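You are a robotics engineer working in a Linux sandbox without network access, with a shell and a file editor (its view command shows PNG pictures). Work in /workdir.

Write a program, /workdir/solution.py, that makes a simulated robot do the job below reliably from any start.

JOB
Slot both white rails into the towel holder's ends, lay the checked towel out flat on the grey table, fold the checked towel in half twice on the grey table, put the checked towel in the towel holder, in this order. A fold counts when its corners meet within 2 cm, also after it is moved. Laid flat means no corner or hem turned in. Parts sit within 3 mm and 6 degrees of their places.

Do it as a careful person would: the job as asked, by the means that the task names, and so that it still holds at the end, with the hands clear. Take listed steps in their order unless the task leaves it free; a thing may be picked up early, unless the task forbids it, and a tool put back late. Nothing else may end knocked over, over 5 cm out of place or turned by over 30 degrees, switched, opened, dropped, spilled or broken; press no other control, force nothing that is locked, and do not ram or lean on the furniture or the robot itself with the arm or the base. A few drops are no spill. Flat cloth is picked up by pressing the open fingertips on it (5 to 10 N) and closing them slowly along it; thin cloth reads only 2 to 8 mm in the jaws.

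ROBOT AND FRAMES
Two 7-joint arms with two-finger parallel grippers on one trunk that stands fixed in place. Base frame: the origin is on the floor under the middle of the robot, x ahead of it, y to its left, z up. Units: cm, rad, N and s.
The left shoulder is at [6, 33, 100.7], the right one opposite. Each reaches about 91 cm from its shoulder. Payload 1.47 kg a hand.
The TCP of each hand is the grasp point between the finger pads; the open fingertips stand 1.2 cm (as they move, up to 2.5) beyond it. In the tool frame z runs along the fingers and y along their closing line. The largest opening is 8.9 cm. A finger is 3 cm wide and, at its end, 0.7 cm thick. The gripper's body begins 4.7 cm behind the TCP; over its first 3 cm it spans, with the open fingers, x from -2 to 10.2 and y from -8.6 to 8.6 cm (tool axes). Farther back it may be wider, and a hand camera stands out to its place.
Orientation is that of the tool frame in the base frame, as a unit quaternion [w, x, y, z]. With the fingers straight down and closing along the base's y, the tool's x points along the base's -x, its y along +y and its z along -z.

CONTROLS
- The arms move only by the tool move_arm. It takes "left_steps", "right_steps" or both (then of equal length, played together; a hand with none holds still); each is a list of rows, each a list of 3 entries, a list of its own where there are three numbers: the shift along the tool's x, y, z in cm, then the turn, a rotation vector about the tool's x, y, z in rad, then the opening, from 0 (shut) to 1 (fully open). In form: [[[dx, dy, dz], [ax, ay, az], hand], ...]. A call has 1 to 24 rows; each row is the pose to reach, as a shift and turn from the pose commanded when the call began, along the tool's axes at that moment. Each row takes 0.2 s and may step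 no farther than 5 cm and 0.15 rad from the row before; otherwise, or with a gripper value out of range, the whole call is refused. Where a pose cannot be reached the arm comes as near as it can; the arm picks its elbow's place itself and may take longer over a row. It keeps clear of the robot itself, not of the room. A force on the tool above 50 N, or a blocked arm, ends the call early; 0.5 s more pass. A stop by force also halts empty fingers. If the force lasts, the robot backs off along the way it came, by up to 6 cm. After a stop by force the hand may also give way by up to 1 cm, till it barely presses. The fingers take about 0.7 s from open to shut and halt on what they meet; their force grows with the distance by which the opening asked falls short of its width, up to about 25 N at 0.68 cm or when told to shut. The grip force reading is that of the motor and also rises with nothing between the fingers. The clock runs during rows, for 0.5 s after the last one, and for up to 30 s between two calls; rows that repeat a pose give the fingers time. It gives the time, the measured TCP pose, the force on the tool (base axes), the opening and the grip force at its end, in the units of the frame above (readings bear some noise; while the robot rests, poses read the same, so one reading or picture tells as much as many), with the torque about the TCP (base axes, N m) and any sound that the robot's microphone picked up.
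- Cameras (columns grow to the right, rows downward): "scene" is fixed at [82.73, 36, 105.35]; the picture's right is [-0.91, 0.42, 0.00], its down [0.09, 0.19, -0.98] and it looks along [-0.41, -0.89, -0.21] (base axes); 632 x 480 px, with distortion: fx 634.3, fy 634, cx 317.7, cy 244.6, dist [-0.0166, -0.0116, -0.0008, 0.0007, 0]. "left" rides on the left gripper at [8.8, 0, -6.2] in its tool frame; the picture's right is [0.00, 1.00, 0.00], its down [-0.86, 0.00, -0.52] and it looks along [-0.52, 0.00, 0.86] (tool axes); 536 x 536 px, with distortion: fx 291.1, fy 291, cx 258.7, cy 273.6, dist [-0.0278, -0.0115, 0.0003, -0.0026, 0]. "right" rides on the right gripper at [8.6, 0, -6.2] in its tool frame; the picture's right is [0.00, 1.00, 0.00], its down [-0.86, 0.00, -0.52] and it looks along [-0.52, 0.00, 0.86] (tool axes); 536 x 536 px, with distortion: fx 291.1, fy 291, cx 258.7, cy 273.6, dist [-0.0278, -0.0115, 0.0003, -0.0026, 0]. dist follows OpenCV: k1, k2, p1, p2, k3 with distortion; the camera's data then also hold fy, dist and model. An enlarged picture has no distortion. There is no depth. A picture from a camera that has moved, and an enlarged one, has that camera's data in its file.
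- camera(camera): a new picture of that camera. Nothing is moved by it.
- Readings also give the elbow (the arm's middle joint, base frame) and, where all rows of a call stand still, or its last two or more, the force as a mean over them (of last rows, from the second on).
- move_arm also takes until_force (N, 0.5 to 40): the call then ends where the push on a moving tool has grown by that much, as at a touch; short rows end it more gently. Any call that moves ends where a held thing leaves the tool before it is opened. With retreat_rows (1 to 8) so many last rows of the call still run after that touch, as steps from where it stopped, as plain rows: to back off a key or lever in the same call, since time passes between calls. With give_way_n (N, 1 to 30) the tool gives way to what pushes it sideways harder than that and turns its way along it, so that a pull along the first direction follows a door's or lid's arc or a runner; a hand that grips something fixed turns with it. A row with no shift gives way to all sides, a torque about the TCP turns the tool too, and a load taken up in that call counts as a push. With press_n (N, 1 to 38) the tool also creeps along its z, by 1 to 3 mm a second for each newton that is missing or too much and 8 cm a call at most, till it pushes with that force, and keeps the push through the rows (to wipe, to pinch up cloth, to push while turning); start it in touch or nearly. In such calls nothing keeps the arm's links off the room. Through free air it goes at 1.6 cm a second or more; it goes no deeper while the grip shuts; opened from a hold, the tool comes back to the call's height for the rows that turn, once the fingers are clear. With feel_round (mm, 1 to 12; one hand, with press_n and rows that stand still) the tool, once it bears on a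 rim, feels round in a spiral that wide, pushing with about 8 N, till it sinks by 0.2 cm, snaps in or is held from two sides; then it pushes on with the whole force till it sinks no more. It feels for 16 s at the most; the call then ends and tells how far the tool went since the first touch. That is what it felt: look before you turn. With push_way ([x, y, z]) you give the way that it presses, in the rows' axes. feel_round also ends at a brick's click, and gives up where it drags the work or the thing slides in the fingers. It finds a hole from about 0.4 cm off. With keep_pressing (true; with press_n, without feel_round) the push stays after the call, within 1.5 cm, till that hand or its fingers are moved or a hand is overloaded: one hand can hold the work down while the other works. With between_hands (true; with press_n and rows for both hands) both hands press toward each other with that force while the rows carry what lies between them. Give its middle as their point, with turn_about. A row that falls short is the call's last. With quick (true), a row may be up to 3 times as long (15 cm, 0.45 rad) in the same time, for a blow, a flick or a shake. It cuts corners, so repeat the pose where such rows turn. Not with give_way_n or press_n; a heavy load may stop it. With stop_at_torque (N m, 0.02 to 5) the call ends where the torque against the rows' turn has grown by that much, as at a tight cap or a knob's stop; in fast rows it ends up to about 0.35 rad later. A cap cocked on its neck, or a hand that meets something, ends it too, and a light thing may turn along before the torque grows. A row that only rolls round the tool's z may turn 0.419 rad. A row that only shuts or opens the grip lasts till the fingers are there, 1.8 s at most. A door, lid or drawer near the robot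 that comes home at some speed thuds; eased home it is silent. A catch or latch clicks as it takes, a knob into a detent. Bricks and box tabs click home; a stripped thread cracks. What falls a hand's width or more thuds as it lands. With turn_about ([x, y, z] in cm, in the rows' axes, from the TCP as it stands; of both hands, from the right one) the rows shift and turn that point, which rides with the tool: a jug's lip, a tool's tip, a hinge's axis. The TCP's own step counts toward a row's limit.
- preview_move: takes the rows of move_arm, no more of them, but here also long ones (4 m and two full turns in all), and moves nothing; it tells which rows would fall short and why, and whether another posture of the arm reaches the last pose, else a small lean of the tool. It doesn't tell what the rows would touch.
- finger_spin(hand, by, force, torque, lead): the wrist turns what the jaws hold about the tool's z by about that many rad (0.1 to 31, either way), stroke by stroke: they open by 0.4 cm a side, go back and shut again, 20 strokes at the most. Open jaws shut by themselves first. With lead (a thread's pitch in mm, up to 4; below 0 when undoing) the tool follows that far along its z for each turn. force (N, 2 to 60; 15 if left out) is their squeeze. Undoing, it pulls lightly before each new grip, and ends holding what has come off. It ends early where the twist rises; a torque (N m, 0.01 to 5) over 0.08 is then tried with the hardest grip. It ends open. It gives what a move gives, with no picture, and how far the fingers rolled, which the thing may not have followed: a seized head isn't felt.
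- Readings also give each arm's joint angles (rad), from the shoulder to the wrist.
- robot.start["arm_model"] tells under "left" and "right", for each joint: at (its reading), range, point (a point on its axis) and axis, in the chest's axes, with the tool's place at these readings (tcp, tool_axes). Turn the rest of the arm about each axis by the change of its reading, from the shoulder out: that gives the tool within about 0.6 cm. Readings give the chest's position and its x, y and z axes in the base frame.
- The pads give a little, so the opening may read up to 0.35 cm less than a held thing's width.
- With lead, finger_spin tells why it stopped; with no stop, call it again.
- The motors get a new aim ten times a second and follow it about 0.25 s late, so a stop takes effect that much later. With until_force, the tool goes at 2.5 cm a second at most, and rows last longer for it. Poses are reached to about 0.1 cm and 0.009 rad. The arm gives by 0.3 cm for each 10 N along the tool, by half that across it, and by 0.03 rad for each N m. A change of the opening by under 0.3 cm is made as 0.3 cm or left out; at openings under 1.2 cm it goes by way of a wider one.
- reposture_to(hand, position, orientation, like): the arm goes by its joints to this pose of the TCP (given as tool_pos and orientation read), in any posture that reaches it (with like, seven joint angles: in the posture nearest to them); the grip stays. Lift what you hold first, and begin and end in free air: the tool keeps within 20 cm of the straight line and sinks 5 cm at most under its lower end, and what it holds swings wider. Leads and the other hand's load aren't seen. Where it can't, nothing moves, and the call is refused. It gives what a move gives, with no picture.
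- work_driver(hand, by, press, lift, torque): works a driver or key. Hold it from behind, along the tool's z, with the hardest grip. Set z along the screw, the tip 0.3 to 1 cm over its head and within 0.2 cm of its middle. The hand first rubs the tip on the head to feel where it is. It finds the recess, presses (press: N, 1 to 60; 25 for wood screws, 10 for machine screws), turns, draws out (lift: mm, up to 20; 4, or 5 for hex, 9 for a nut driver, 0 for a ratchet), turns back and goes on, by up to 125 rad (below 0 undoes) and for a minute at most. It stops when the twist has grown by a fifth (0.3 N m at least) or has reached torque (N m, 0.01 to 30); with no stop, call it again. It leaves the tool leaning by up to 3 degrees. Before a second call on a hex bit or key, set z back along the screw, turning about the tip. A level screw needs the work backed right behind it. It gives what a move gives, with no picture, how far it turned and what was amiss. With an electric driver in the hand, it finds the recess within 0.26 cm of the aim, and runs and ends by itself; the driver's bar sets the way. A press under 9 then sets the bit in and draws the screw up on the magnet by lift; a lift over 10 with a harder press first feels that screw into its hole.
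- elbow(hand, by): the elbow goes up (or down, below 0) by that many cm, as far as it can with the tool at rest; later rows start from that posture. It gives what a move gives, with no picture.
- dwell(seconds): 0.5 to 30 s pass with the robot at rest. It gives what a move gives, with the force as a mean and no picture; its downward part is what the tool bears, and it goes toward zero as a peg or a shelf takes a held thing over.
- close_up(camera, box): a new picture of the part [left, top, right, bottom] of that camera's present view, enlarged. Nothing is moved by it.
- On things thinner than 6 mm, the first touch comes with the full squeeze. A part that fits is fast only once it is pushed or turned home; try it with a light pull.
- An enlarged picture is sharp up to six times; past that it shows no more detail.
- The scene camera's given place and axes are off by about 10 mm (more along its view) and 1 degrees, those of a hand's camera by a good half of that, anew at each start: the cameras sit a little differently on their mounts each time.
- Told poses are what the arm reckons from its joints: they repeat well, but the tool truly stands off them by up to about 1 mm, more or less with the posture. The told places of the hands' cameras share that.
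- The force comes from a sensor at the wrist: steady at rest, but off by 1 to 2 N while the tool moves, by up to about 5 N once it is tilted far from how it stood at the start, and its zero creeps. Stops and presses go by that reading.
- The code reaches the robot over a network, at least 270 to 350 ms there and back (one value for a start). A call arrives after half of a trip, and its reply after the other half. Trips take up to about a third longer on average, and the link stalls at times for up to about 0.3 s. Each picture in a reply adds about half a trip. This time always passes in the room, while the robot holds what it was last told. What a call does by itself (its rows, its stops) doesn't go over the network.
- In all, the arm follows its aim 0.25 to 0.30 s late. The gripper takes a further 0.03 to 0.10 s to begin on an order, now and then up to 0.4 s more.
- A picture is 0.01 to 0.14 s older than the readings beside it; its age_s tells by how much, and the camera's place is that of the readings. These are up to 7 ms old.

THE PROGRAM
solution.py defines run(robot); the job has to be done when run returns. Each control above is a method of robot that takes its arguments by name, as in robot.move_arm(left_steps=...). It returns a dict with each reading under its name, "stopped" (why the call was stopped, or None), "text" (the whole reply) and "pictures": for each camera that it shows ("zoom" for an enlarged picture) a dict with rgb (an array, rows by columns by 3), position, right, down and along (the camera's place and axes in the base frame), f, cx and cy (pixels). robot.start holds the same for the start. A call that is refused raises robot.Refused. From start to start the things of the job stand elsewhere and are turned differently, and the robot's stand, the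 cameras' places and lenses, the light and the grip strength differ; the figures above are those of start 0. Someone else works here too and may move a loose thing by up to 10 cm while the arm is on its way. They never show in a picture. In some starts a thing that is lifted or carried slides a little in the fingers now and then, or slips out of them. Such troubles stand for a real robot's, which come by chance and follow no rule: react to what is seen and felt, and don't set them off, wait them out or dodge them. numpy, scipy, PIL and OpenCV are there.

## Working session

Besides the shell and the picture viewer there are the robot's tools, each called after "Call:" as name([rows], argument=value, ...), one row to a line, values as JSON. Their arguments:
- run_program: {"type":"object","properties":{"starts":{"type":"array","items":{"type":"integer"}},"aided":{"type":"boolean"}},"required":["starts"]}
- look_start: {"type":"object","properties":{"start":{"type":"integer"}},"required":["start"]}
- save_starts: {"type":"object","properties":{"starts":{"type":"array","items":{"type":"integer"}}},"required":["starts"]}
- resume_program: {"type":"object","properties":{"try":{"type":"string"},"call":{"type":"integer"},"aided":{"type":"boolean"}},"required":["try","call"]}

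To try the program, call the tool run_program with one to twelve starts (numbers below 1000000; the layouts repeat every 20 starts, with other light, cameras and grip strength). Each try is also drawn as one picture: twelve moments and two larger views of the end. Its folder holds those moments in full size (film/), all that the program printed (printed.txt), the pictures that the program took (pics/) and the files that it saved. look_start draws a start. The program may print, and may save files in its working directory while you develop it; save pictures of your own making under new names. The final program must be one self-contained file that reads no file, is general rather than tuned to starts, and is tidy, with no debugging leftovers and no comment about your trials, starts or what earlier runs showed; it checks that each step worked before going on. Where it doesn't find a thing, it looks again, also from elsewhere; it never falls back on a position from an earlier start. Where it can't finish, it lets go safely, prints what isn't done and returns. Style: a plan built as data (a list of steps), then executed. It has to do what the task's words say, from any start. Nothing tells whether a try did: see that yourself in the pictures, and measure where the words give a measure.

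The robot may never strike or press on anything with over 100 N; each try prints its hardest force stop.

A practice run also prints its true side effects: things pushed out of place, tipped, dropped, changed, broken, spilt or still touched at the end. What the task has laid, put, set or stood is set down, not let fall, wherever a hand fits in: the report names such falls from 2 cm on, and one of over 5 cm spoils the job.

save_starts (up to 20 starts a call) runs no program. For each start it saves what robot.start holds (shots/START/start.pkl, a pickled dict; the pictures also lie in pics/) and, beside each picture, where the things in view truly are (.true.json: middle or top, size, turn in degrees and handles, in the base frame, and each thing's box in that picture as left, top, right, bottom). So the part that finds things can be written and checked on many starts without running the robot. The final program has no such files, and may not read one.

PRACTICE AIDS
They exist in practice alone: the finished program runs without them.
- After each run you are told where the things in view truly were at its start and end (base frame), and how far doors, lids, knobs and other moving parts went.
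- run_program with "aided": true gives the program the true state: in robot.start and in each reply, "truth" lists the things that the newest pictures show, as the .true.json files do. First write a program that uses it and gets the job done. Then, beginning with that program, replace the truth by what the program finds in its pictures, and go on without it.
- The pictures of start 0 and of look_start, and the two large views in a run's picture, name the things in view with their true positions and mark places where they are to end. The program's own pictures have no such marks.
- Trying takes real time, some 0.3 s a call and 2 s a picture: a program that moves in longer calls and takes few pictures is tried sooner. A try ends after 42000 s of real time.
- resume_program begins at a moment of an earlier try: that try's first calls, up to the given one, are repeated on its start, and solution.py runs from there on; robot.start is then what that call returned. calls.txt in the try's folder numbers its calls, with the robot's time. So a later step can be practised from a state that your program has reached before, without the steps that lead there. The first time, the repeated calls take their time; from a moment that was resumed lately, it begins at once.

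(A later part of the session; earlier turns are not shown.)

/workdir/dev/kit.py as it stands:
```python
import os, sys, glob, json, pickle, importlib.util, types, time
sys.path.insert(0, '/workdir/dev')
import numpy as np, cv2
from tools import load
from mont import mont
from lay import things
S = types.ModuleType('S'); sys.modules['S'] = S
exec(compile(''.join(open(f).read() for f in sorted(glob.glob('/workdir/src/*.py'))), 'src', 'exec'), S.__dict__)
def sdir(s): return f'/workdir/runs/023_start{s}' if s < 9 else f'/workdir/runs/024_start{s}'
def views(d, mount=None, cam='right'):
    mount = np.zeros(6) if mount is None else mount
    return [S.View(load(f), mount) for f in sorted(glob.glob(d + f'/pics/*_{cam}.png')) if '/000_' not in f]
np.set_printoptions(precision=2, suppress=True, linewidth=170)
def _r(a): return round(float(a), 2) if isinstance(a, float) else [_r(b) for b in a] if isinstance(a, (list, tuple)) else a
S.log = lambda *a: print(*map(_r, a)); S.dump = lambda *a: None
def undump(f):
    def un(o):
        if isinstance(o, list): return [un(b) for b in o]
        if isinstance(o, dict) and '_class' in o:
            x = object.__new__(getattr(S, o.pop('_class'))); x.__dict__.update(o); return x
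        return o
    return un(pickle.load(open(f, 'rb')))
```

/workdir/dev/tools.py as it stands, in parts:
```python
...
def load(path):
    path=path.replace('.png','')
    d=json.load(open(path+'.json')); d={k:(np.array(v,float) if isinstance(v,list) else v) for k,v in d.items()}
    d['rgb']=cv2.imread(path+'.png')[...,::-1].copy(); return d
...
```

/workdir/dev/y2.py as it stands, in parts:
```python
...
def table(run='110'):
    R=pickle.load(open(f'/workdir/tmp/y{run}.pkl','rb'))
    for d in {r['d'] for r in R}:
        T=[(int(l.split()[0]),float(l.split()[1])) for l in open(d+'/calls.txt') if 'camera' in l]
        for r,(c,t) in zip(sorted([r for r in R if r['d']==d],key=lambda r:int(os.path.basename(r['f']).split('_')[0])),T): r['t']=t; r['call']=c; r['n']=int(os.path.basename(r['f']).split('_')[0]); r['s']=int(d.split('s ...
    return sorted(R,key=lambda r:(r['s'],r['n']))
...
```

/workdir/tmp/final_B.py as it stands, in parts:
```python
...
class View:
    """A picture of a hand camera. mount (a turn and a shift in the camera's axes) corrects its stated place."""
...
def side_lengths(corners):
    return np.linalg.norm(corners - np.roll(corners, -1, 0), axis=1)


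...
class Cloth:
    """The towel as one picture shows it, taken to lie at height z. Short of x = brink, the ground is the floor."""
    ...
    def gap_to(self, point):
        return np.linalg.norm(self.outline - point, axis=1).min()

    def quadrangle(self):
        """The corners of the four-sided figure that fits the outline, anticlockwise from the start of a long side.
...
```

View /workdir/tmp/m.png

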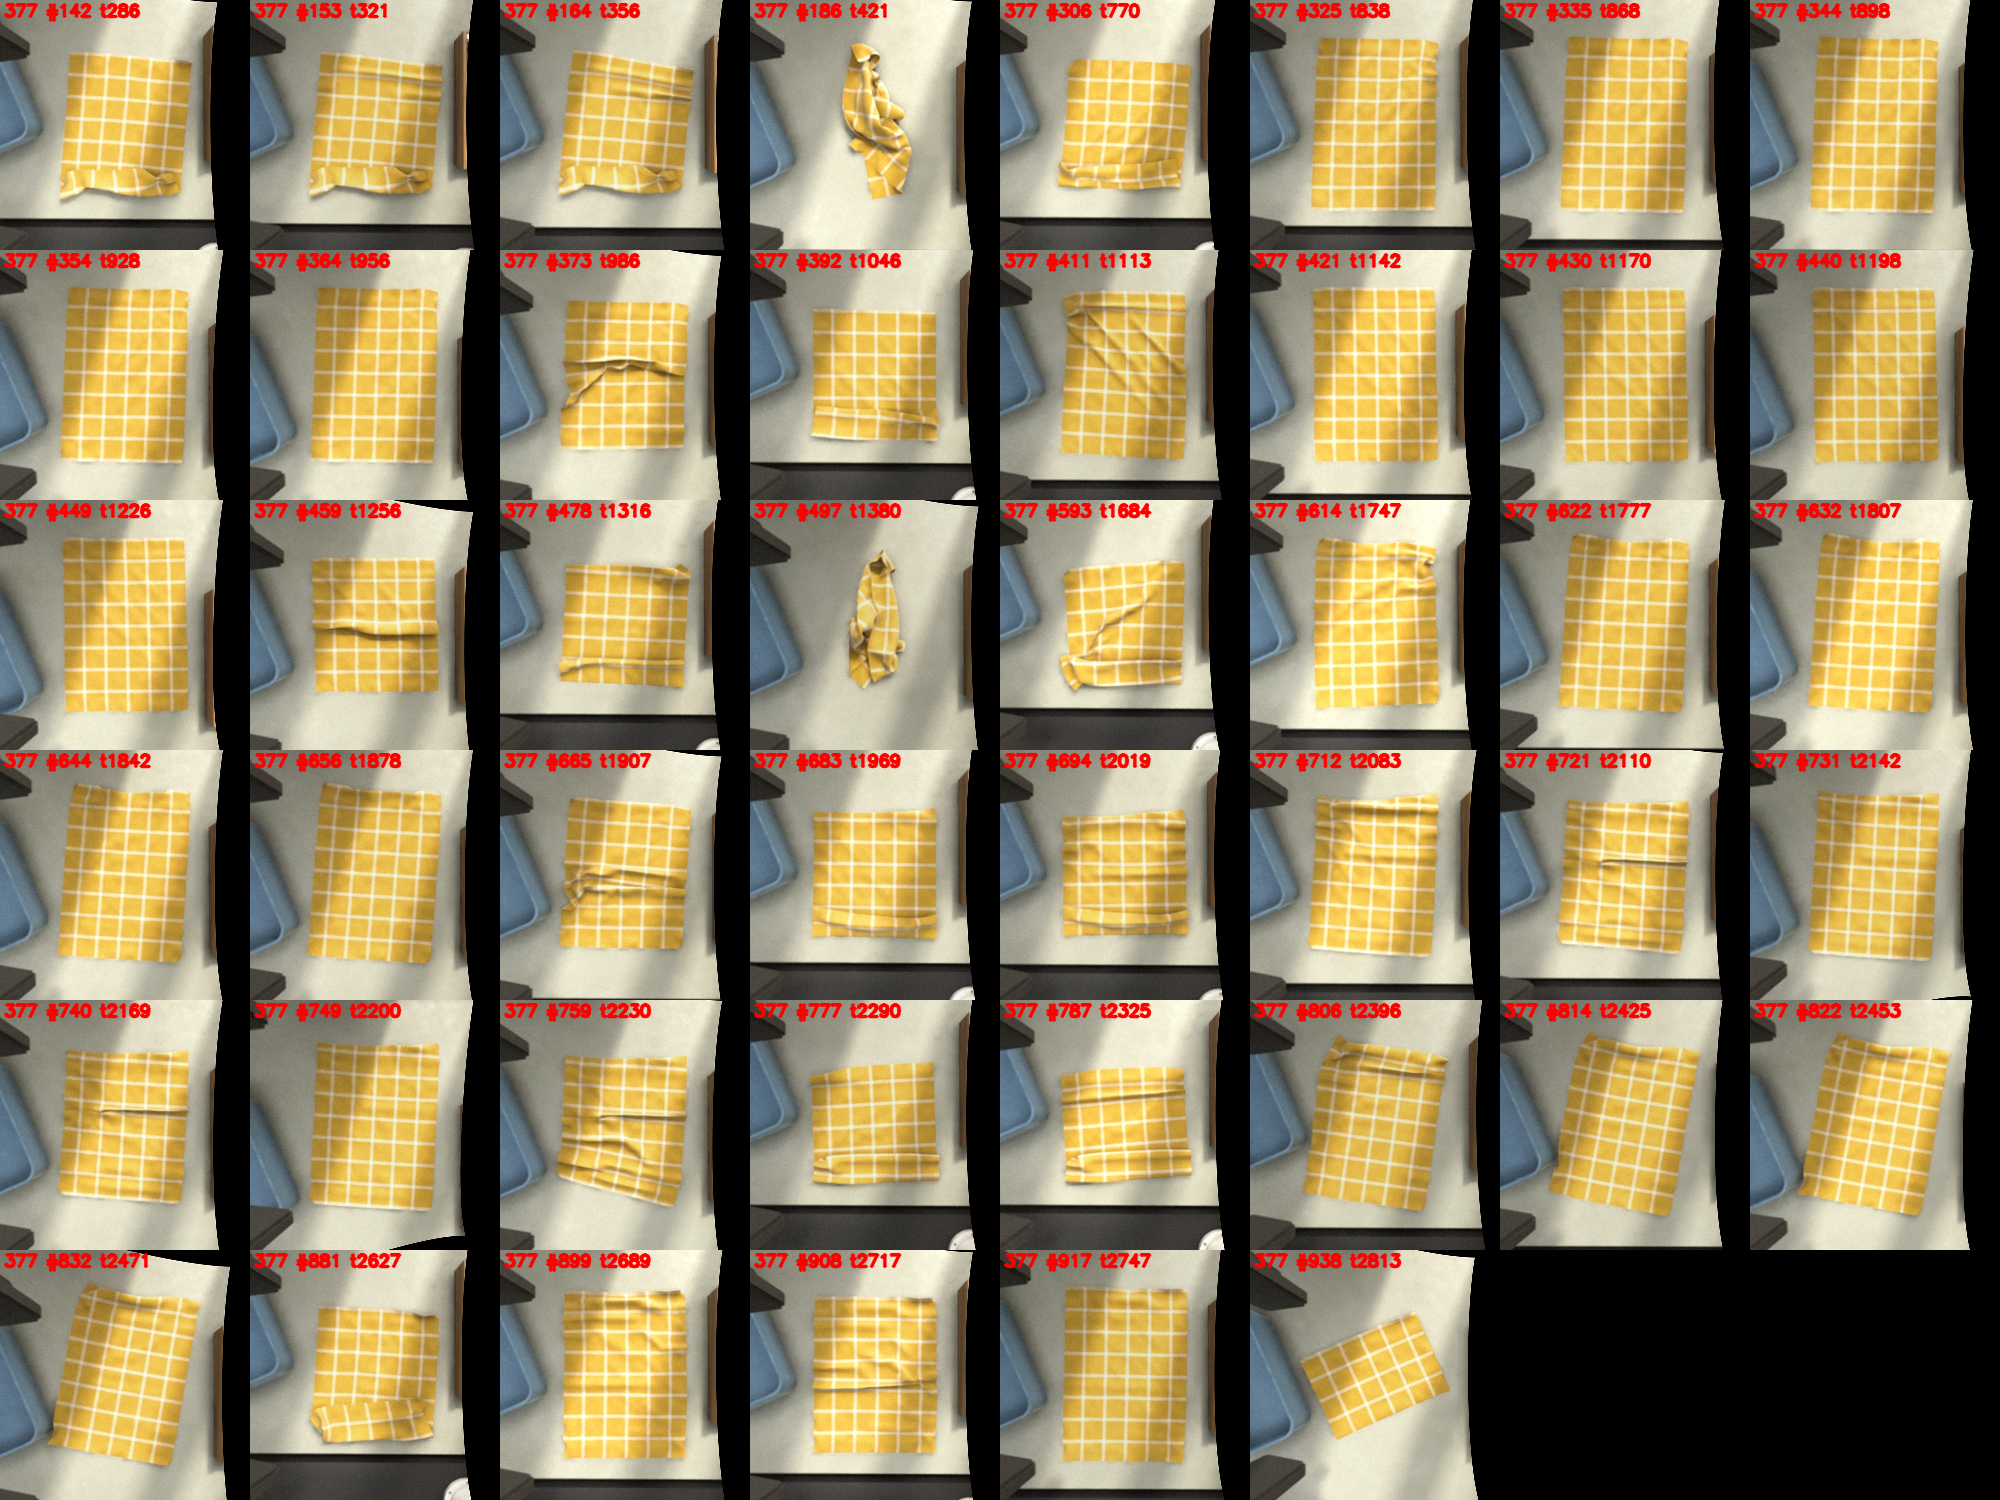

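```bash
cd /workdir/dev; grep -l mount110 *.py; cat y3.py | cut -c1-260; cat ../src/20_view.py; grep -n "def calibrate" -B3 -A45 ../src/*.py | cut -d- -f3- | cut -c1-190
```

```text
y4.py
from y2 import *
import multiprocessing as mp
from tools import plane
S.log=lambda *a:None
def calib(rs):
    for k in range(0,5):
        vs=[S.View(load(r['f']),np.zeros(6)) for r in rs[k:k+5]]
        hs=[r['h'] for r in rs[k:k+5]]
        if not (hs[4]<hs[1]<hs[0]<hs[2]): continue
        c=plane(load(rs[k]['f']),[258,200.],74)[0]
        h=S.spot_holder(vs[0],c); bodies=[h]+S.spot_rails(vs[0],h)
        b,m,sh=S.fit_bodies(vs,bodies,np.zeros(6),True,(20,12,6,3,2,2))
        return rs[0]['s'],m,b[0].centre,b[0].angle,sh
if __name__=='__main__':
    run=os.environ.get('RUN','110'); R=table(run)
    with mp.Pool(2) as P: C=P.map(calib,[[r for r in R if r['s']==s] for s in sorted({r['s'] for r in R})])
    for c in C: print(c)
    pickle.dump({c[0]:c[1] for c in C},open(f'/workdir/tmp/mount{run}.pkl','wb'))
# ---------------------------------------------------------------- pictures

LENS = np.array([8.6, 0.0, -6.4])
CLEAR_TILT = 0.27
CLEAR_WAY = np.array([-math.sin(CLEAR_TILT), 0.0, math.cos(CLEAR_TILT)])


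def tone(colours):
    red, green, blue = np.moveaxis(np.log(colours + 4.0), -1, 0)
    return np.stack([red - green, green - blue, green], axis=-1)


class View:
    """A picture of a hand camera. mount (a turn and a shift in the camera's axes) corrects its stated place."""

    def __init__(self, picture, mount, hand_open=True):
        self.hand_open = hand_open
        self.rgb = np.asarray(picture["rgb"])
        self.mount = mount
        self.stated_place = np.array(picture["position"], float)
        self.stated_axes = np.array([picture["right"], picture["down"], picture["along"]], float).T
        self.focal = np.array([picture["f"], picture.get("fy", picture["f"])], float)
        self.middle = np.array([picture["cx"], picture["cy"]], float)
        self.dist = np.array(picture.get("dist", np.zeros(5)), float)
        tones = tone(self.rgb[:int(self.middle[1]):4, ::4].astype(np.float32)).reshape(-1, 3)
        pale = tones[(tones[:, 0] < 0.13) & (abs(tones[:, 1] - 0.1) < 0.17) & (tones[:, 2] > 4.4)]
        self.table_tone = np.median(pale if len(pale) else tones, axis=0)

    def pose(self, mount=None):
        mount = self.mount if mount is None else mount
        return (self.stated_place + self.stated_axes @ mount[3:],
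                self.stated_axes @ Rotation.from_rotvec(mount[:3]).as_matrix())

    def project(self, points, mount=None):
        place, axes = self.pose(mount)
        local = (points - place) @ axes
        x, y = np.moveaxis(np.clip(local[..., :2] / np.maximum(local[..., 2:], 1e-3), -1.3, 1.3), -1, 0)
        k1, k2, p1, p2, k3 = self.dist
        r2 = x * x + y * y
        scale = 1 + r2 * (k1 + r2 * (k2 + r2 * k3))
        bent = np.stack([x * scale + 2 * p1 * x * y + p2 * (r2 + 2 * x * x),
                         y * scale + p1 * (r2 + 2 * y * y) + 2 * p2 * x * y], axis=-1)
        return bent * self.focal + self.middle

    def clear(self, pixels):
        """Which pixels lie inside the picture and beside the hand."""
        height, width = self.rgb.shape[:2]
        x, y = np.moveaxis((pixels - self.middle) / self.focal, -1, 0)
        inside = (pixels > 2).all(-1) & (pixels[..., 0] < width - 3) & (pixels[..., 1] < height - 3)
        above, beside = (0.22, abs(x) < 0.27) if self.hand_open else (0.13, (abs(x) < 0.14) | (abs(x) > 0.42))
        return inside & ((y < above) | (beside & (y < 0.62)))

    def colours(self, pixels):
        pixels = pixels.astype(np.float32)
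        return cv2.remap(self.rgb.astype(np.float32), pixels[..., 0], pixels[..., 1], cv2.INTER_LINEAR,
                         borderMode=cv2.BORDER_REPLICATE)

    def tones(self, points):
        """Redness, yellowness and lightness against the table at a grid of points, and which are in view."""
        pixels = self.project(points)
        return tone(self.colours(pixels)) - self.table_tone, self.clear(pixels)


class Eye:
    """The right hand's camera."""

    def __init__(self, arms):
        self.arms = arms
        self.mount = np.zeros(6)

    def snap(self):
        picture = self.arms.call("camera", camera="right")["pictures"]["right"]
        return View(picture, self.mount, self.arms.width("right") > 8)

    @staticmethod
    def aim_at(target, distance, yaw):
        """A pose that has the target amid the clear part of the picture, as steeply as the arm can."""
        for slant in np.arange(0.0, 1.0, 0.05):
            lean = -CLEAR_TILT * heading(yaw) + slant * outward("right", target)
            axes = orientation(yaw, lean)
            pos = np.asarray(target) - axes @ (distance * CLEAR_WAY + LENS)
            if stretch("right", pos, axes) <= WRIST_RANGE:
                break
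        return Aim(pos, yaw, FULL_GAP, lean)

    def look(self, target, distance, yaw=PI / 2):
        """A picture of the target, from as near to the chosen pose as the arm comes."""
        leg = {"right": self.aim_at(at_height(target, TABLE_Z), distance, yaw)}
        try:
            self.arms.go(leg, rest=1)
        except OutOfReach:
            self.arms.park(["right"])
            with contextlib.suppress(OutOfReach):
                self.arms.go(leg, rest=1)
        return self.snap()


class Chart:
    """A square grid over the table, for pictures redrawn as if from straight above. Rows run along x."""

    def __init__(self, centre, half, cell):
        self.cell = cell
        self.origin = np.asarray(centre, float)[:2] - half
        self.size = int(2 * half / cell) + 1
        self.points = self.origin + cell * np.moveaxis(np.indices((self.size, self.size)), 0, -1)

    def draw(self, view, z=TABLE_Z):
        return view.tones(at_height(self.points, z))

    def place(self, pixels):
        """Table coordinates of OpenCV points."""
        return self.origin + self.cell * np.asarray(pixels, float)[..., ::-1]

    def pixel(self, points):
        return ((np.asarray(points, float)[..., :2] - self.origin) / self.cell)[..., ::-1]

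    def disc(self, radius):
        size = 2 * max(1, round(radius / self.cell)) + 1
        return cv2.getStructuringElement(cv2.MORPH_ELLIPSE, (size, size))

    def tidy(self, mask, close, clean):
        """The mask with gaps up to one radius closed and specks up to the other removed."""
        mask = cv2.morphologyEx(mask.astype(np.uint8), cv2.MORPH_CLOSE, self.disc(close))
        return cv2.morphologyEx(mask, cv2.MORPH_OPEN, self.disc(clean)) > 0

    def grown(self, mask, radius):
        return cv2.dilate(mask.astype(np.uint8), self.disc(radius)) > 0

    def patches(self, mask, least_area):
        """The connected parts of a mask, largest first."""
        labels, count = ndimage.label(mask)
        areas = np.bincount(labels.ravel(), minlength=count + 1)[1:] * self.cell**2
        return [labels == k + 1 for k in np.argsort(-areas) if areas[k] >= least_area]

    def box_round(self, mask):
        """Centre, direction of the long side, length and width of the least rectangle round a mask."""
        corners = cv2.boxPoints(cv2.minAreaRect(self.points[mask].astype(np.float32))).astype(float)
        short, long = sorted([corners[1] - corners[0], corners[2] - corners[1]], key=np.linalg.norm)
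        return corners.mean(0), angle_of(long), np.linalg.norm(long), np.linalg.norm(short)

    def fill(self, polygon):
        mask = np.zeros((self.size, self.size), np.uint8)
        cv2.fillPoly(mask, [np.int32(np.round(self.pixel(polygon) * 16))], 1, shift=4)
        return mask > 0


                    return view
        raise Trouble("the towel holder could not be brought into view")

../src/40_rails.py:58:    def calibrate(self):
        """Finds how the camera really sits on its mount, from pictures of the holder taken all round."""
        views = [self.view_from_above()]
        bodies = [self.holder] + spot_rails(views[0], self.holder)
        centre = self.holder.centre[:2]
        for turn, distance, aside in ((-PI / 2, 30, 0), (-0.3, 42, 11), (0.3, 42, -11), (PI / 2, 24, 0)):
            yaw = easy_yaw("right", centre) + turn
            views.append(self.eye.look(centre + aside * left_of(heading(yaw)), distance, yaw))
        bodies, mount, shares = fit_bodies(views, bodies, np.zeros(6), True, (20, 12, 6, 3, 2, 2))
        log("calibrated", mount, shares, bodies[0].centre, math.degrees(bodies[0].angle))
        if shares[0] < 0.55 or max(abs(mount) / MOUNT_SPREAD) > 4:
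            raise Trouble("the pictures of the towel holder do not agree")
        self.eye.mount, self.holder = mount, bodies[0]

    def inspect(self):
        """Looks where the holder is, whether the rails pushed home are still there, and where loose ones are.

        A loose rail that lies across the holder or near an end comes first, since it is in the other's way.
        """
        self.overview = self.view_from_above()
        self.holder, share = locate_holder(self.overview, self.holder)
        if share < 0.4:
            raise Trouble("the towel holder's outline could not be made out")
        self.filled = [end for end in self.filled if is_seated(self.overview, self.holder, end)]
        self.loose = sorted(spot_rails(self.overview, self.holder, self.filled), reverse=True,
                            key=lambda rail: abs(math.sin(rail.angle - self.holder.angle)) + abs(self.holder.to_local(rail.centre)[0]) / 20)
        log("inspect", share, self.holder.centre, self.filled, [self.holder.to_local(b.centre) for b in self.loose])

    def choose_way(self):
        """Which slot the first loose rail goes to, the wall that the camera is to be over, and the yaw to grip with.

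        The turn on the way is to pass by the other rail, and the wrist is to stay well within its range.
        """
        rail, ways = self.loose[0], []
        for end, half_turns, side in itertools.product({1, -1} - set(self.filled), (0, 1), (1, -1)):
            spot = self.holder.to_world([end * (SLOT_OFFSET - SIGHT_INWARD), 0, 0])
            yaw = nearest_turn(rail.angle + half_turns * PI, easy_yaw("right", rail.centre), 2 * PI)
            turn = nearest_turn(self.holder.angle + side * PI / 2 - yaw, 0, 2 * PI)
            swept = at_height([spot[:2] + along * heading(yaw + share * turn)
                               for along in range(-10, 11) for share in np.linspace(0, 1, 10)], TABLE_Z)
            crosses = any((abs(other.to_local(swept)[:, :2]) < RAIL_SIZE[:2] / 2 + 0.3).all(1).any()
                          for other in self.loose[1:])
            strain = max(abs(yaw - easy_yaw("right", rail.centre)), abs(yaw + turn - easy_yaw("right", spot)))
            ways.append((strain + 10 * (strain > 2.45) + 2 * crosses + 0.2 * abs(turn), end, side, yaw))
        return min(ways)[1:]
```

```bash
cd /workdir/dev; RUN=112 python3 y3.py; cat > y5.py <<'EOF'
from y2 import *
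import multiprocessing as mp
S.log=lambda *a:None
run=os.environ['RUN']; M=pickle.load(open(f'/workdir/tmp/mount{run}.pkl','rb')); R=table(run)
def one(r):
    c=S.Cloth(S.View(load(r['f']),M[r['s']]),r['centre'],15); q,st=c.quadrangle(); L=S.side_lengths(q)
    ok=st<S.BLUNT and (abs(L-[S.TOWEL_LENGTH+.15,S.TOWEL_WIDTH]*2)<[.65,.9]*2).all()
    o=np.argsort(-q[:,0]); far=sorted(o[:2],key=lambda k:-q[k,1]); near=sorted(o[2:],key=lambda k:-q[k,1])
    return f"{r['s']} #{r['n']} t{r['t']:.0f} {'OK ' if ok else '-- '} area {c.area:.0f} sides {L.round(1)} stray {st:.2f} gaps FL FR NL NR {np.round([c.gap_to(q[k]) for k in far+near],2)}"
if __name__=='__main__':
    with mp.Pool(2) as P: print('\n'.join(P.map(one,[r for r in R if r['area']>1480 and not r['cut'] and r['t']>110])))
EOF
RUN=112 python3 y5.py; grep -n "MOUNT_SPREAD" ../src/*.py; grep -n "def fit_bodies" -A50 ../src/30_holder.py | cut -c1-190
```

```text
(372, array([-0.  , -0.  , -0.01,  0.42,  0.42, -0.04]), array([ 48.29, -33.45,  74.  ]), 0.18323887498747538, [np.float64(0.9723214285714286), np.float64(0.9422222222222222), np.float64(0.9133333333333333)])
(373, array([0.01, 0.01, 0.  , 0.37, 0.2 , 0.05]), array([ 47.04, -60.32,  74.  ]), 1.4047802552365731, [np.float64(0.9362101313320825), np.float64(0.9260089686098655), np.float64(0.8933333333333333)])
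(374, array([ 0.  , -0.01,  0.  , -0.3 ,  0.3 ,  0.74]), array([ 48.86, -38.56,  74.  ]), 1.230877564686768, [np.float64(0.9806320081549439), np.float64(1.0), np.float64(0.9977011494252873)])
(375, array([-0.01, -0.  , -0.  , -0.59,  0.07, -0.67]), array([ 56.28, -51.47,  74.  ]), 0.2880209866917593, [np.float64(0.9468468468468468), np.float64(0.9288888888888889), np.float64(0.9155555555555556)])
(376, array([-0.02,  0.  ,  0.01,  0.09, -0.03, -0.  ]), array([ 44.58, -53.43,  74.  ]), 0.04891036321524341, [np.float64(0.9715370018975332), np.float64(0.9244444444444444), np.float64(0.9511111111111111)])
(377, array([ 0.01,  0.  , -0.01, -0.6 ,  0.2 ,  0.69]), array([ 51.89, -40.91,  74.  ]), 0.007041338063880533, [np.float64(0.9822595704948646), np.float64(0.8866666666666667), np.float64(0.9644444444444444)])
(378, array([ 0.  , -0.  , -0.  , -0.07,  0.57, -0.25]), array([ 50.93, -50.01,  74.  ]), 0.5414067952404118, [np.float64(0.9644484958979034), np.float64(0.9775784753363229), np.float64(0.9733333333333334)])
(379, array([ 0.  ,  0.  , -0.01,  0.02, -0.02, -0.02]), array([ 46.99, -39.45,  74.  ]), -0.697095805970792, [np.float64(0.9830827067669173), np.float64(0.9644444444444444), np.float64(0.8711111111111111)])
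(380, array([ 0.  ,  0.01,  0.  ,  0.06,  0.16, -1.17]), array([ 51.05, -52.16,  74.  ]), -0.057425910561368684, [np.float64(0.985494106980961), np.float64(0.9755555555555555), np.float64(0.9066666666666666)])
(381, array([ 0.01, -0.01,  0.  , -0.44,  0.29, -0.05]), array([ 42.19, -55.37,  74.  ]), -0.20315608420867315, [np.float64(0.9703459637561779), np.float64(0.8488888888888889), np.float64(0.9022222222222223)])
(382, array([ 0.01, -0.01, -0.  ,  0.42,  0.1 , -0.47]), array([ 44.29, -49.68,  74.  ]), 1.2477736113978897, [np.float64(0.9734693877551021), np.float64(0.9932735426008968), np.float64(1.0)])
(383, array([ 0.  , -0.  ,  0.01,  0.27,  0.67, -0.19]), array([ 49.5 , -47.74,  74.  ]), -1.3581527506252142, [np.float64(0.9697247706422019), np.float64(1.0), np.float64(0.9800443458980045)])
372 #192 t445 OK  area 1567 sides [47.6 33.2 46.8 32.7] stray 0.39 gaps FL FR NL NR [0.39 0.12 0.24 0.2 ]
373 #314 t747 OK  area 1566 sides [46.9 33.2 47.1 33. ] stray 0.80 gaps FL FR NL NR [0.07 0.16 0.4  0.8 ]
373 #452 t1155 OK  area 1578 sides [47.1 33.  47.5 33.4] stray 0.56 gaps FL FR NL NR [0.45 0.39 0.18 0.52]
373 #593 t1598 --  area 1547 sides [47.  33.6 46.7 32.1] stray 0.88 gaps FL FR NL NR [0.08 0.88 0.36 0.86]
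373 #603 t1628 --  area 1559 sides [47.2 33.6 46.8 32.3] stray 0.94 gaps FL FR NL NR [0.11 0.86 0.41 0.84]
373 #626 t1690 OK  area 1577 sides [46.9 33.4 47.4 33. ] stray 0.68 gaps FL FR NL NR [0.12 0.47 0.36 0.68]
373 #952 t2683 --  area 1546 sides [46.6 33.4 46.2 32.9] stray 1.03 gaps FL FR NL NR [0.15 0.71 0.9  0.73]
373 #964 t2724 OK  area 1569 sides [46.7 33.3 46.9 33.3] stray 0.74 gaps FL FR NL NR [0.12 0.23 0.74 0.6 ]
374 #178 t391 --  area 1552 sides [46.7 33.4 46.1 33.2] stray 1.59 gaps FL FR NL NR [1.59 0.49 0.33 0.5 ]
374 #188 t419 --  area 1582 sides [47.4 33.3 47.4 33.2] stray 1.41 gaps FL FR NL NR [1.41 0.45 0.28 0.54]
374 #198 t448 --  area 1583 sides [47.4 33.2 47.3 33.3] stray 1.43 gaps FL FR NL NR [1.43 0.47 0.24 0.48]
374 #201 t450 --  area 1584 sides [47.4 33.2 47.3 33.3] stray 1.41 gaps FL FR NL NR [1.41 0.5  0.25 0.51]
374 #203 t452 --  area 1586 sides [47.4 33.2 47.4 33.4] stray 1.43 gaps FL FR NL NR [1.43 0.48 0.25 0.51]
374 #253 t602 --  area 1542 sides [46.5 33.7 45.3 33.2] stray 0.92 gaps FL FR NL NR [0.62 0.41 0.92 0.06]
374 #263 t630 OK  area 1582 sides [47.4 33.6 47.1 33. ] stray 0.87 gaps FL FR NL NR [0.33 0.41 0.87 0.14]
374 #273 t659 OK  area 1584 sides [47.5 33.6 47.1 32.9] stray 0.94 gaps FL FR NL NR [0.34 0.41 0.94 0.14]
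374 #285 t691 OK  area 1591 sides [47.4 33.7 47.1 33.2] stray 0.48 gaps FL FR NL NR [0.32 0.33 0.48 0.15]
374 #582 t1613 --  area 1528 sides [46.  33.5 45.8 32.7] stray 1.37 gaps FL FR NL NR [0.4  1.37 0.12 0.51]
374 #592 t1642 --  area 1570 sides [47.3 33.3 47.1 32.9] stray 1.58 gaps FL FR NL NR [0.23 1.58 0.16 0.41]
374 #601 t1672 --  area 1571 sides [47.4 33.4 47.1 32.8] stray 1.49 gaps FL FR NL NR [0.29 1.49 0.11 0.47]
374 #613 t1708 OK  area 1576 sides [46.9 33.1 47.  33.5] stray 0.41 gaps FL FR NL NR [0.26 0.17 0.21 0.4 ]
374 #742 t2112 --  area 1548 sides [46.1 33.4 46.5 33. ] stray 1.26 gaps FL FR NL NR [0.25 0.57 1.26 0.37]
374 #751 t2141 --  area 1580 sides [47.3 33.4 47.4 33. ] stray 1.26 gaps FL FR NL NR [0.16 0.45 1.26 0.33]
374 #760 t2170 --  area 1583 sides [47.3 33.4 47.5 33. ] stray 1.29 gaps FL FR NL NR [0.15 0.47 1.29 0.33]
374 #772 t2203 OK  area 1592 sides [47.3 33.4 47.5 33.3] stray 0.60 gaps FL FR NL NR [0.23 0.51 0.6  0.28]
374 #918 t2668 --  area 1550 sides [47.8 33.3 45.6 32.8] stray 1.50 gaps FL FR NL NR [0.46 1.5  0.38 0.86]
374 #940 t2742 OK  area 1574 sides [47.1 33.1 47.1 33.3] stray 0.75 gaps FL FR NL NR [0.08 0.6  0.32 0.75]
375 #258 t612 OK  area 1574 sides [47.2 32.8 47.2 33.5] stray 0.61 gaps FL FR NL NR [0.32 0.42 0.38 0.61]
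376 #207 t480 --  area 1498 sides [45.6 33.4 44.  33.2] stray 1.38 gaps FL FR NL NR [0.38 1.38 0.5  0.59]
376 #217 t509 OK  area 1571 sides [47.4 33.4 46.8 32.9] stray 0.65 gaps FL FR NL NR [0.3  0.65 0.54 0.57]
377 #325 t838 --  area 1537 sides [46.2 33.7 46.5 32.2] stray 0.74 gaps FL FR NL NR [0.58 0.74 0.29 0.49]
377 #335 t868 --  area 1556 sides [46.4 33.5 47.2 32.5] stray 0.74 gaps FL FR NL NR [0.36 0.58 0.23 0.46]
377 #344 t898 --  area 1558 sides [46.4 33.5 47.2 32.6] stray 0.85 gaps FL FR NL NR [0.35 0.53 0.14 0.42]
377 #354 t928 --  area 1561 sides [46.5 33.5 47.2 32.7] stray 0.88 gaps FL FR NL NR [0.36 0.49 0.2  0.39]
377 #364 t956 --  area 1562 sides [46.4 33.4 47.3 32.8] stray 0.83 gaps FL FR NL NR [0.38 0.52 0.17 0.38]
377 #411 t1113 --  area 1472 sides [44.  33.5 45.2 32.1] stray 0.96 gaps FL FR NL NR [0.92 0.4  0.11 0.75]
377 #421 t1142 --  area 1571 sides [47.5 33.4 46.6 33. ] stray 0.59 gaps FL FR NL NR [0.59 0.28 0.18 0.53]
377 #430 t1170 --  area 1573 sides [47.4 33.4 46.6 33.1] stray 0.51 gaps FL FR NL NR [0.46 0.3  0.1  0.51]
377 #440 t1198 --  area 1574 sides [47.5 33.4 46.6 33.1] stray 0.52 gaps FL FR NL NR [0.43 0.29 0.13 0.52]
377 #449 t1226 --  area 1571 sides [47.4 33.3 46.7 33.1] stray 0.51 gaps FL FR NL NR [0.36 0.37 0.13 0.51]
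377 #614 t1747 --  area 1471 sides [46.  34.  42.9 32. ] stray 1.26 gaps FL FR NL NR [1.26 0.19 0.51 0.77]
377 #622 t1777 --  area 1538 sides [46.5 33.6 46.1 32.5] stray 1.03 gaps FL FR NL NR [0.76 0.22 0.28 0.81]
377 #632 t1807 --  area 1538 sides [46.5 33.6 45.9 32.5] stray 0.93 gaps FL FR NL NR [0.87 0.29 0.32 0.81]
377 #644 t1842 --  area 1539 sides [46.3 33.7 45.9 32.7] stray 0.97 gaps FL FR NL NR [0.85 0.43 0.36 0.78]
377 #656 t1878 --  area 1549 sides [46.6 33.5 45.9 33.1] stray 0.81 gaps FL FR NL NR [0.6  0.38 0.27 0.72]
377 #731 t2142 --  area 1465 sides [42.2 33.5 45.  33.1] stray 0.84 gaps FL FR NL NR [0.07 0.32 0.02 0.46]
377 #749 t2200 --  area 1472 sides [42.6 33.4 45.  33.3] stray 0.78 gaps FL FR NL NR [0.06 0.28 0.2  0.31]
377 #814 t2425 --  area 1478 sides [43.6 33.4 45.5 32.6] stray 1.48 gaps FL FR NL NR [1.48 0.15 0.29 0.89]
377 #822 t2453 --  area 1490 sides [44.  33.7 45.4 32.7] stray 1.45 gaps FL FR NL NR [1.45 0.16 0.22 0.78]
377 #824 t2455 --  area 1491 sides [44.  33.7 45.4 32.7] stray 1.46 gaps FL FR NL NR [1.46 0.17 0.28 0.75]
377 #826 t2457 --  area 1491 sides [44.  33.7 45.4 32.7] stray 1.45 gaps FL FR NL NR [1.45 0.12 0.27 0.82]
377 #832 t2471 --  area 1491 sides [44.  33.7 45.4 32.7] stray 1.49 gaps FL FR NL NR [1.49 0.19 0.11 0.78]
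377 #899 t2689 --  area 1507 sides [45.  33.1 45.3 33.2] stray 1.08 gaps FL FR NL NR [0.14 0.95 0.06 0.42]
377 #917 t2747 OK  area 1575 sides [47.3 33.1 46.9 33.3] stray 0.95 gaps FL FR NL NR [0.19 0.83 0.02 0.35]
378 #173 t390 OK  area 1574 sides [47.  33.4 47.4 32.9] stray 0.61 gaps FL FR NL NR [0.61 0.16 0.47 0.16]
379 #237 t577 --  area 1528 sides [46.8 33.6 45.2 32.5] stray 1.40 gaps FL FR NL NR [1.4  1.11 0.34 0.44]
379 #246 t606 --  area 1554 sides [48.  33.4 45.3 32.9] stray 1.05 gaps FL FR NL NR [1.05 0.83 0.42 0.29]
379 #255 t634 --  area 1559 sides [48.1 33.4 45.4 33. ] stray 1.07 gaps FL FR NL NR [1.07 0.8  0.45 0.35]
379 #257 t636 --  area 1558 sides [48.  33.4 45.4 33. ] stray 1.06 gaps FL FR NL NR [1.06 0.8  0.43 0.35]
379 #259 t638 --  area 1558 sides [48.1 33.4 45.4 33. ] stray 1.07 gaps FL FR NL NR [1.07 0.8  0.45 0.34]
379 #671 t1930 --  area 1543 sides [46.  33.9 47.  32.2] stray 0.75 gaps FL FR NL NR [0.26 0.7  0.75 0.61]
379 #679 t1958 OK  area 1563 sides [46.7 33.7 47.4 32.4] stray 0.73 gaps FL FR NL NR [0.22 0.58 0.73 0.58]
379 #863 t2520 --  area 1534 sides [46.6 33.2 45.5 33.1] stray 1.36 gaps FL FR NL NR [1.36 0.34 0.27 1.04]
379 #872 t2549 --  area 1573 sides [47.4 33.3 47.  33. ] stray 1.11 gaps FL FR NL NR [0.48 0.35 0.22 1.11]
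379 #881 t2577 --  area 1573 sides [47.4 33.3 47.  32.9] stray 1.14 gaps FL FR NL NR [0.5  0.29 0.24 1.14]
379 #896 t2625 OK  area 1584 sides [47.3 33.3 47.3 33.2] stray 0.69 gaps FL FR NL NR [0.49 0.29 0.21 0.69]
380 #172 t387 OK  area 1589 sides [47.4 33.3 47.5 33.2] stray 0.47 gaps FL FR NL NR [0.47 0.44 0.21 0.21]
380 #360 t916 --  area 1584 sides [47.3 33.2 47.5 33.3] stray 1.47 gaps FL FR NL NR [1.47 0.54 0.18 0.28]
380 #369 t945 --  area 1584 sides [47.4 33.2 47.4 33.2] stray 1.50 gaps FL FR NL NR [1.5  0.49 0.17 0.26]
380 #372 t947 --  area 1585 sides [47.4 33.2 47.4 33.3] stray 1.48 gaps FL FR NL NR [1.48 0.51 0.1  0.26]
380 #374 t949 --  area 1585 sides [47.4 33.3 47.4 33.3] stray 1.43 gaps FL FR NL NR [1.43 0.5  0.1  0.26]
380 #442 t1169 OK  area 1564 sides [47.1 33.8 46.8 32.4] stray 0.88 gaps FL FR NL NR [0.03 0.78 0.88 0.43]
380 #452 t1198 --  area 1564 sides [47.1 33.7 46.8 32.5] stray 1.01 gaps FL FR NL NR [0.06 0.79 1.01 0.41]
380 #464 t1236 OK  area 1574 sides [47.2 33.8 46.8 32.8] stray 0.72 gaps FL FR NL NR [0.05 0.71 0.72 0.45]
380 #798 t2251 OK  area 1584 sides [47.4 33.8 47.4 32.7] stray 0.69 gaps FL FR NL NR [0.41 0.46 0.31 0.69]
380 #807 t2281 OK  area 1586 sides [47.5 33.8 47.3 32.8] stray 0.67 gaps FL FR NL NR [0.37 0.43 0.27 0.67]
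380 #817 t2316 OK  area 1591 sides [47.3 33.8 47.4 33. ] stray 0.55 gaps FL FR NL NR [0.36 0.48 0.24 0.55]
381 #161 t361 --  area 1546 sides [46.6 33.1 46.  33.3] stray 0.70 gaps FL FR NL NR [0.65 0.69 0.7  0.29]
381 #171 t391 OK  area 1577 sides [47.1 33.  47.3 33.4] stray 0.63 gaps FL FR NL NR [0.43 0.58 0.63 0.29]
382 #180 t389 --  area 1527 sides [46.  33.7 45.8 32.5] stray 0.79 gaps FL FR NL NR [0.67 0.79 0.41 0.42]
382 #189 t419 OK  area 1577 sides [47.2 33.5 47.2 32.9] stray 0.46 gaps FL FR NL NR [0.34 0.32 0.37 0.28]
383 #219 t489 --  area 1549 sides [46.3 33.4 46.5 33. ] stray 0.75 gaps FL FR NL NR [0.64 0.42 0.36 0.75]
383 #229 t520 OK  area 1579 sides [47.2 33.3 47.4 33.1] stray 0.64 gaps FL FR NL NR [0.44 0.33 0.32 0.64]
../src/30_holder.py:8:MOUNT_SPREAD = np.array([0.01, 0.01, 0.01, 0.5, 0.5, 0.8])
../src/30_holder.py:255:    scale = np.concatenate([body.play for body in bodies] + [MOUNT_SPREAD * calibrate])
../src/30_holder.py:274:                                   math.sqrt(2 * reach) * unpack(values)[1] / MOUNT_SPREAD])
../src/40_rails.py:68:        if shares[0] < 0.55 or max(abs(mount) / MOUNT_SPREAD) > 4:
249:def fit_bodies(views, bodies, mount, calibrate=False, reaches=(8, 4, 2, 2)):
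250-    """Shifts and turns the bodies on the table till their outlines fit the pictures.
251-
252-    With calibrate, the camera's mount is fitted too. Gives the bodies, the mount, and for each body the
253-    share of its outline that was found in its place.
254-    """
255-    scale = np.concatenate([body.play for body in bodies] + [MOUNT_SPREAD * calibrate])
256-    free = scale > 0
257-    for reach in reaches:
258-        matches = [match_edges(view, mount, bodies, reach) for view in views]
259-
260-        def unpack(values):
261-            changes = np.zeros(len(scale))
262-            changes[free] = values * scale[free]
263-            return [body.moved(change) for body, change in zip(bodies, changes.reshape(-1, 6))], mount + changes[-6:]
264-
265-        def misses(values):
266-            moved, trial = unpack(values)
267-            return [np.concatenate([np.sum((view.project(body.to_world(found[k][0]), trial) - found[k][1]) *
268-                                           found[k][2], 1) for view, found in zip(views, matches)])
269-                    for k, body in enumerate(moved)]
270-
271-        def cost(values):
272-            miss = np.concatenate(misses(values))
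273-            return np.concatenate([miss / (1 + (8 * miss / reach)**2)**0.25, 0.2 * reach * values,
274-                                   math.sqrt(2 * reach) * unpack(values)[1] / MOUNT_SPREAD])
275-
276-        values = optimize.least_squares(cost, np.zeros(free.sum()), max_nfev=20).x
277-        shares = [np.sum(abs(miss) < 1.4) / max(12, sum(found[k][3] for found in matches))
278-                  for k, miss in enumerate(misses(values))]
279-        bodies, mount = unpack(values)
280-    return bodies, mount, shares
281-
282-
```

```bash
cd /workdir/dev; RUN=112 python3 y2.py 34 8 250 379:158,165,218,237,246,268,286,308,353,396,445,463,471,482,486,495,544,550,598,604,653,671,679,700,738,745,759,787,835,844,863,872,896,915,946,953,967 380:140,162,172,196,229,236,252,280,331,350,360
```

```text
(no output)
```

View /workdir/tmp/m.png

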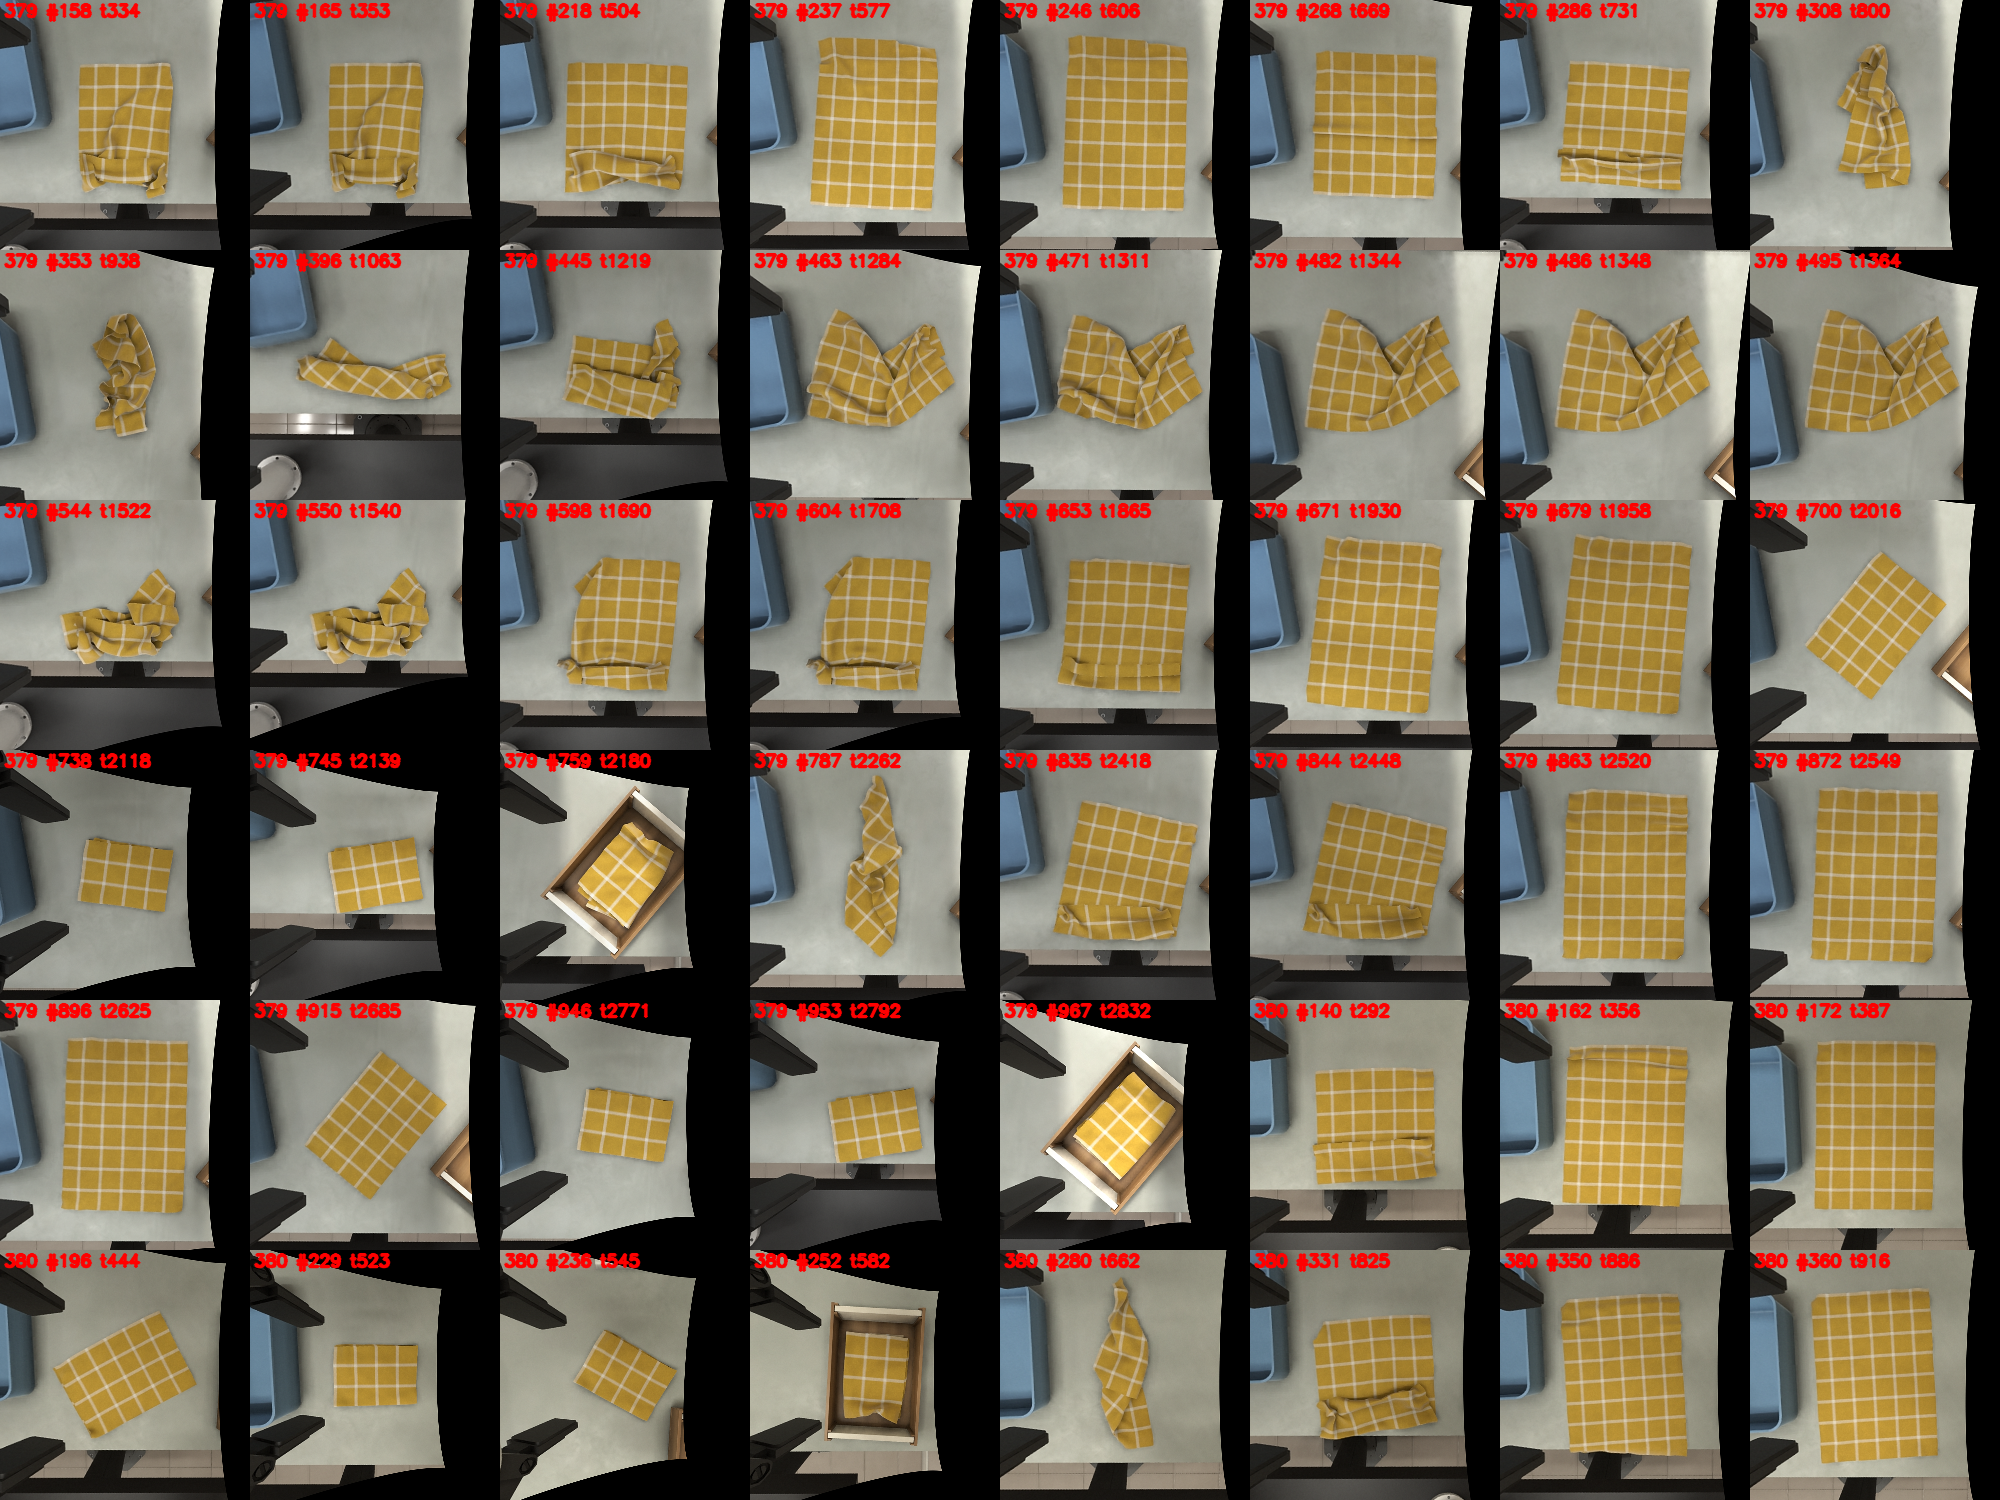

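```bash
cd /workdir/dev; RUN=112 python3 y2.py 34 8 250 374:157,188,213,233,285,307,398,446,508,564,613,634,673,723,772,793,833,881,901,940,961,990,997,1014 373:278,296,314,336,367,426,452,477,517,568,626,652,682,691,706,762,797,914 380:402,413,484,520,838,844
```

```text
(no output)
```

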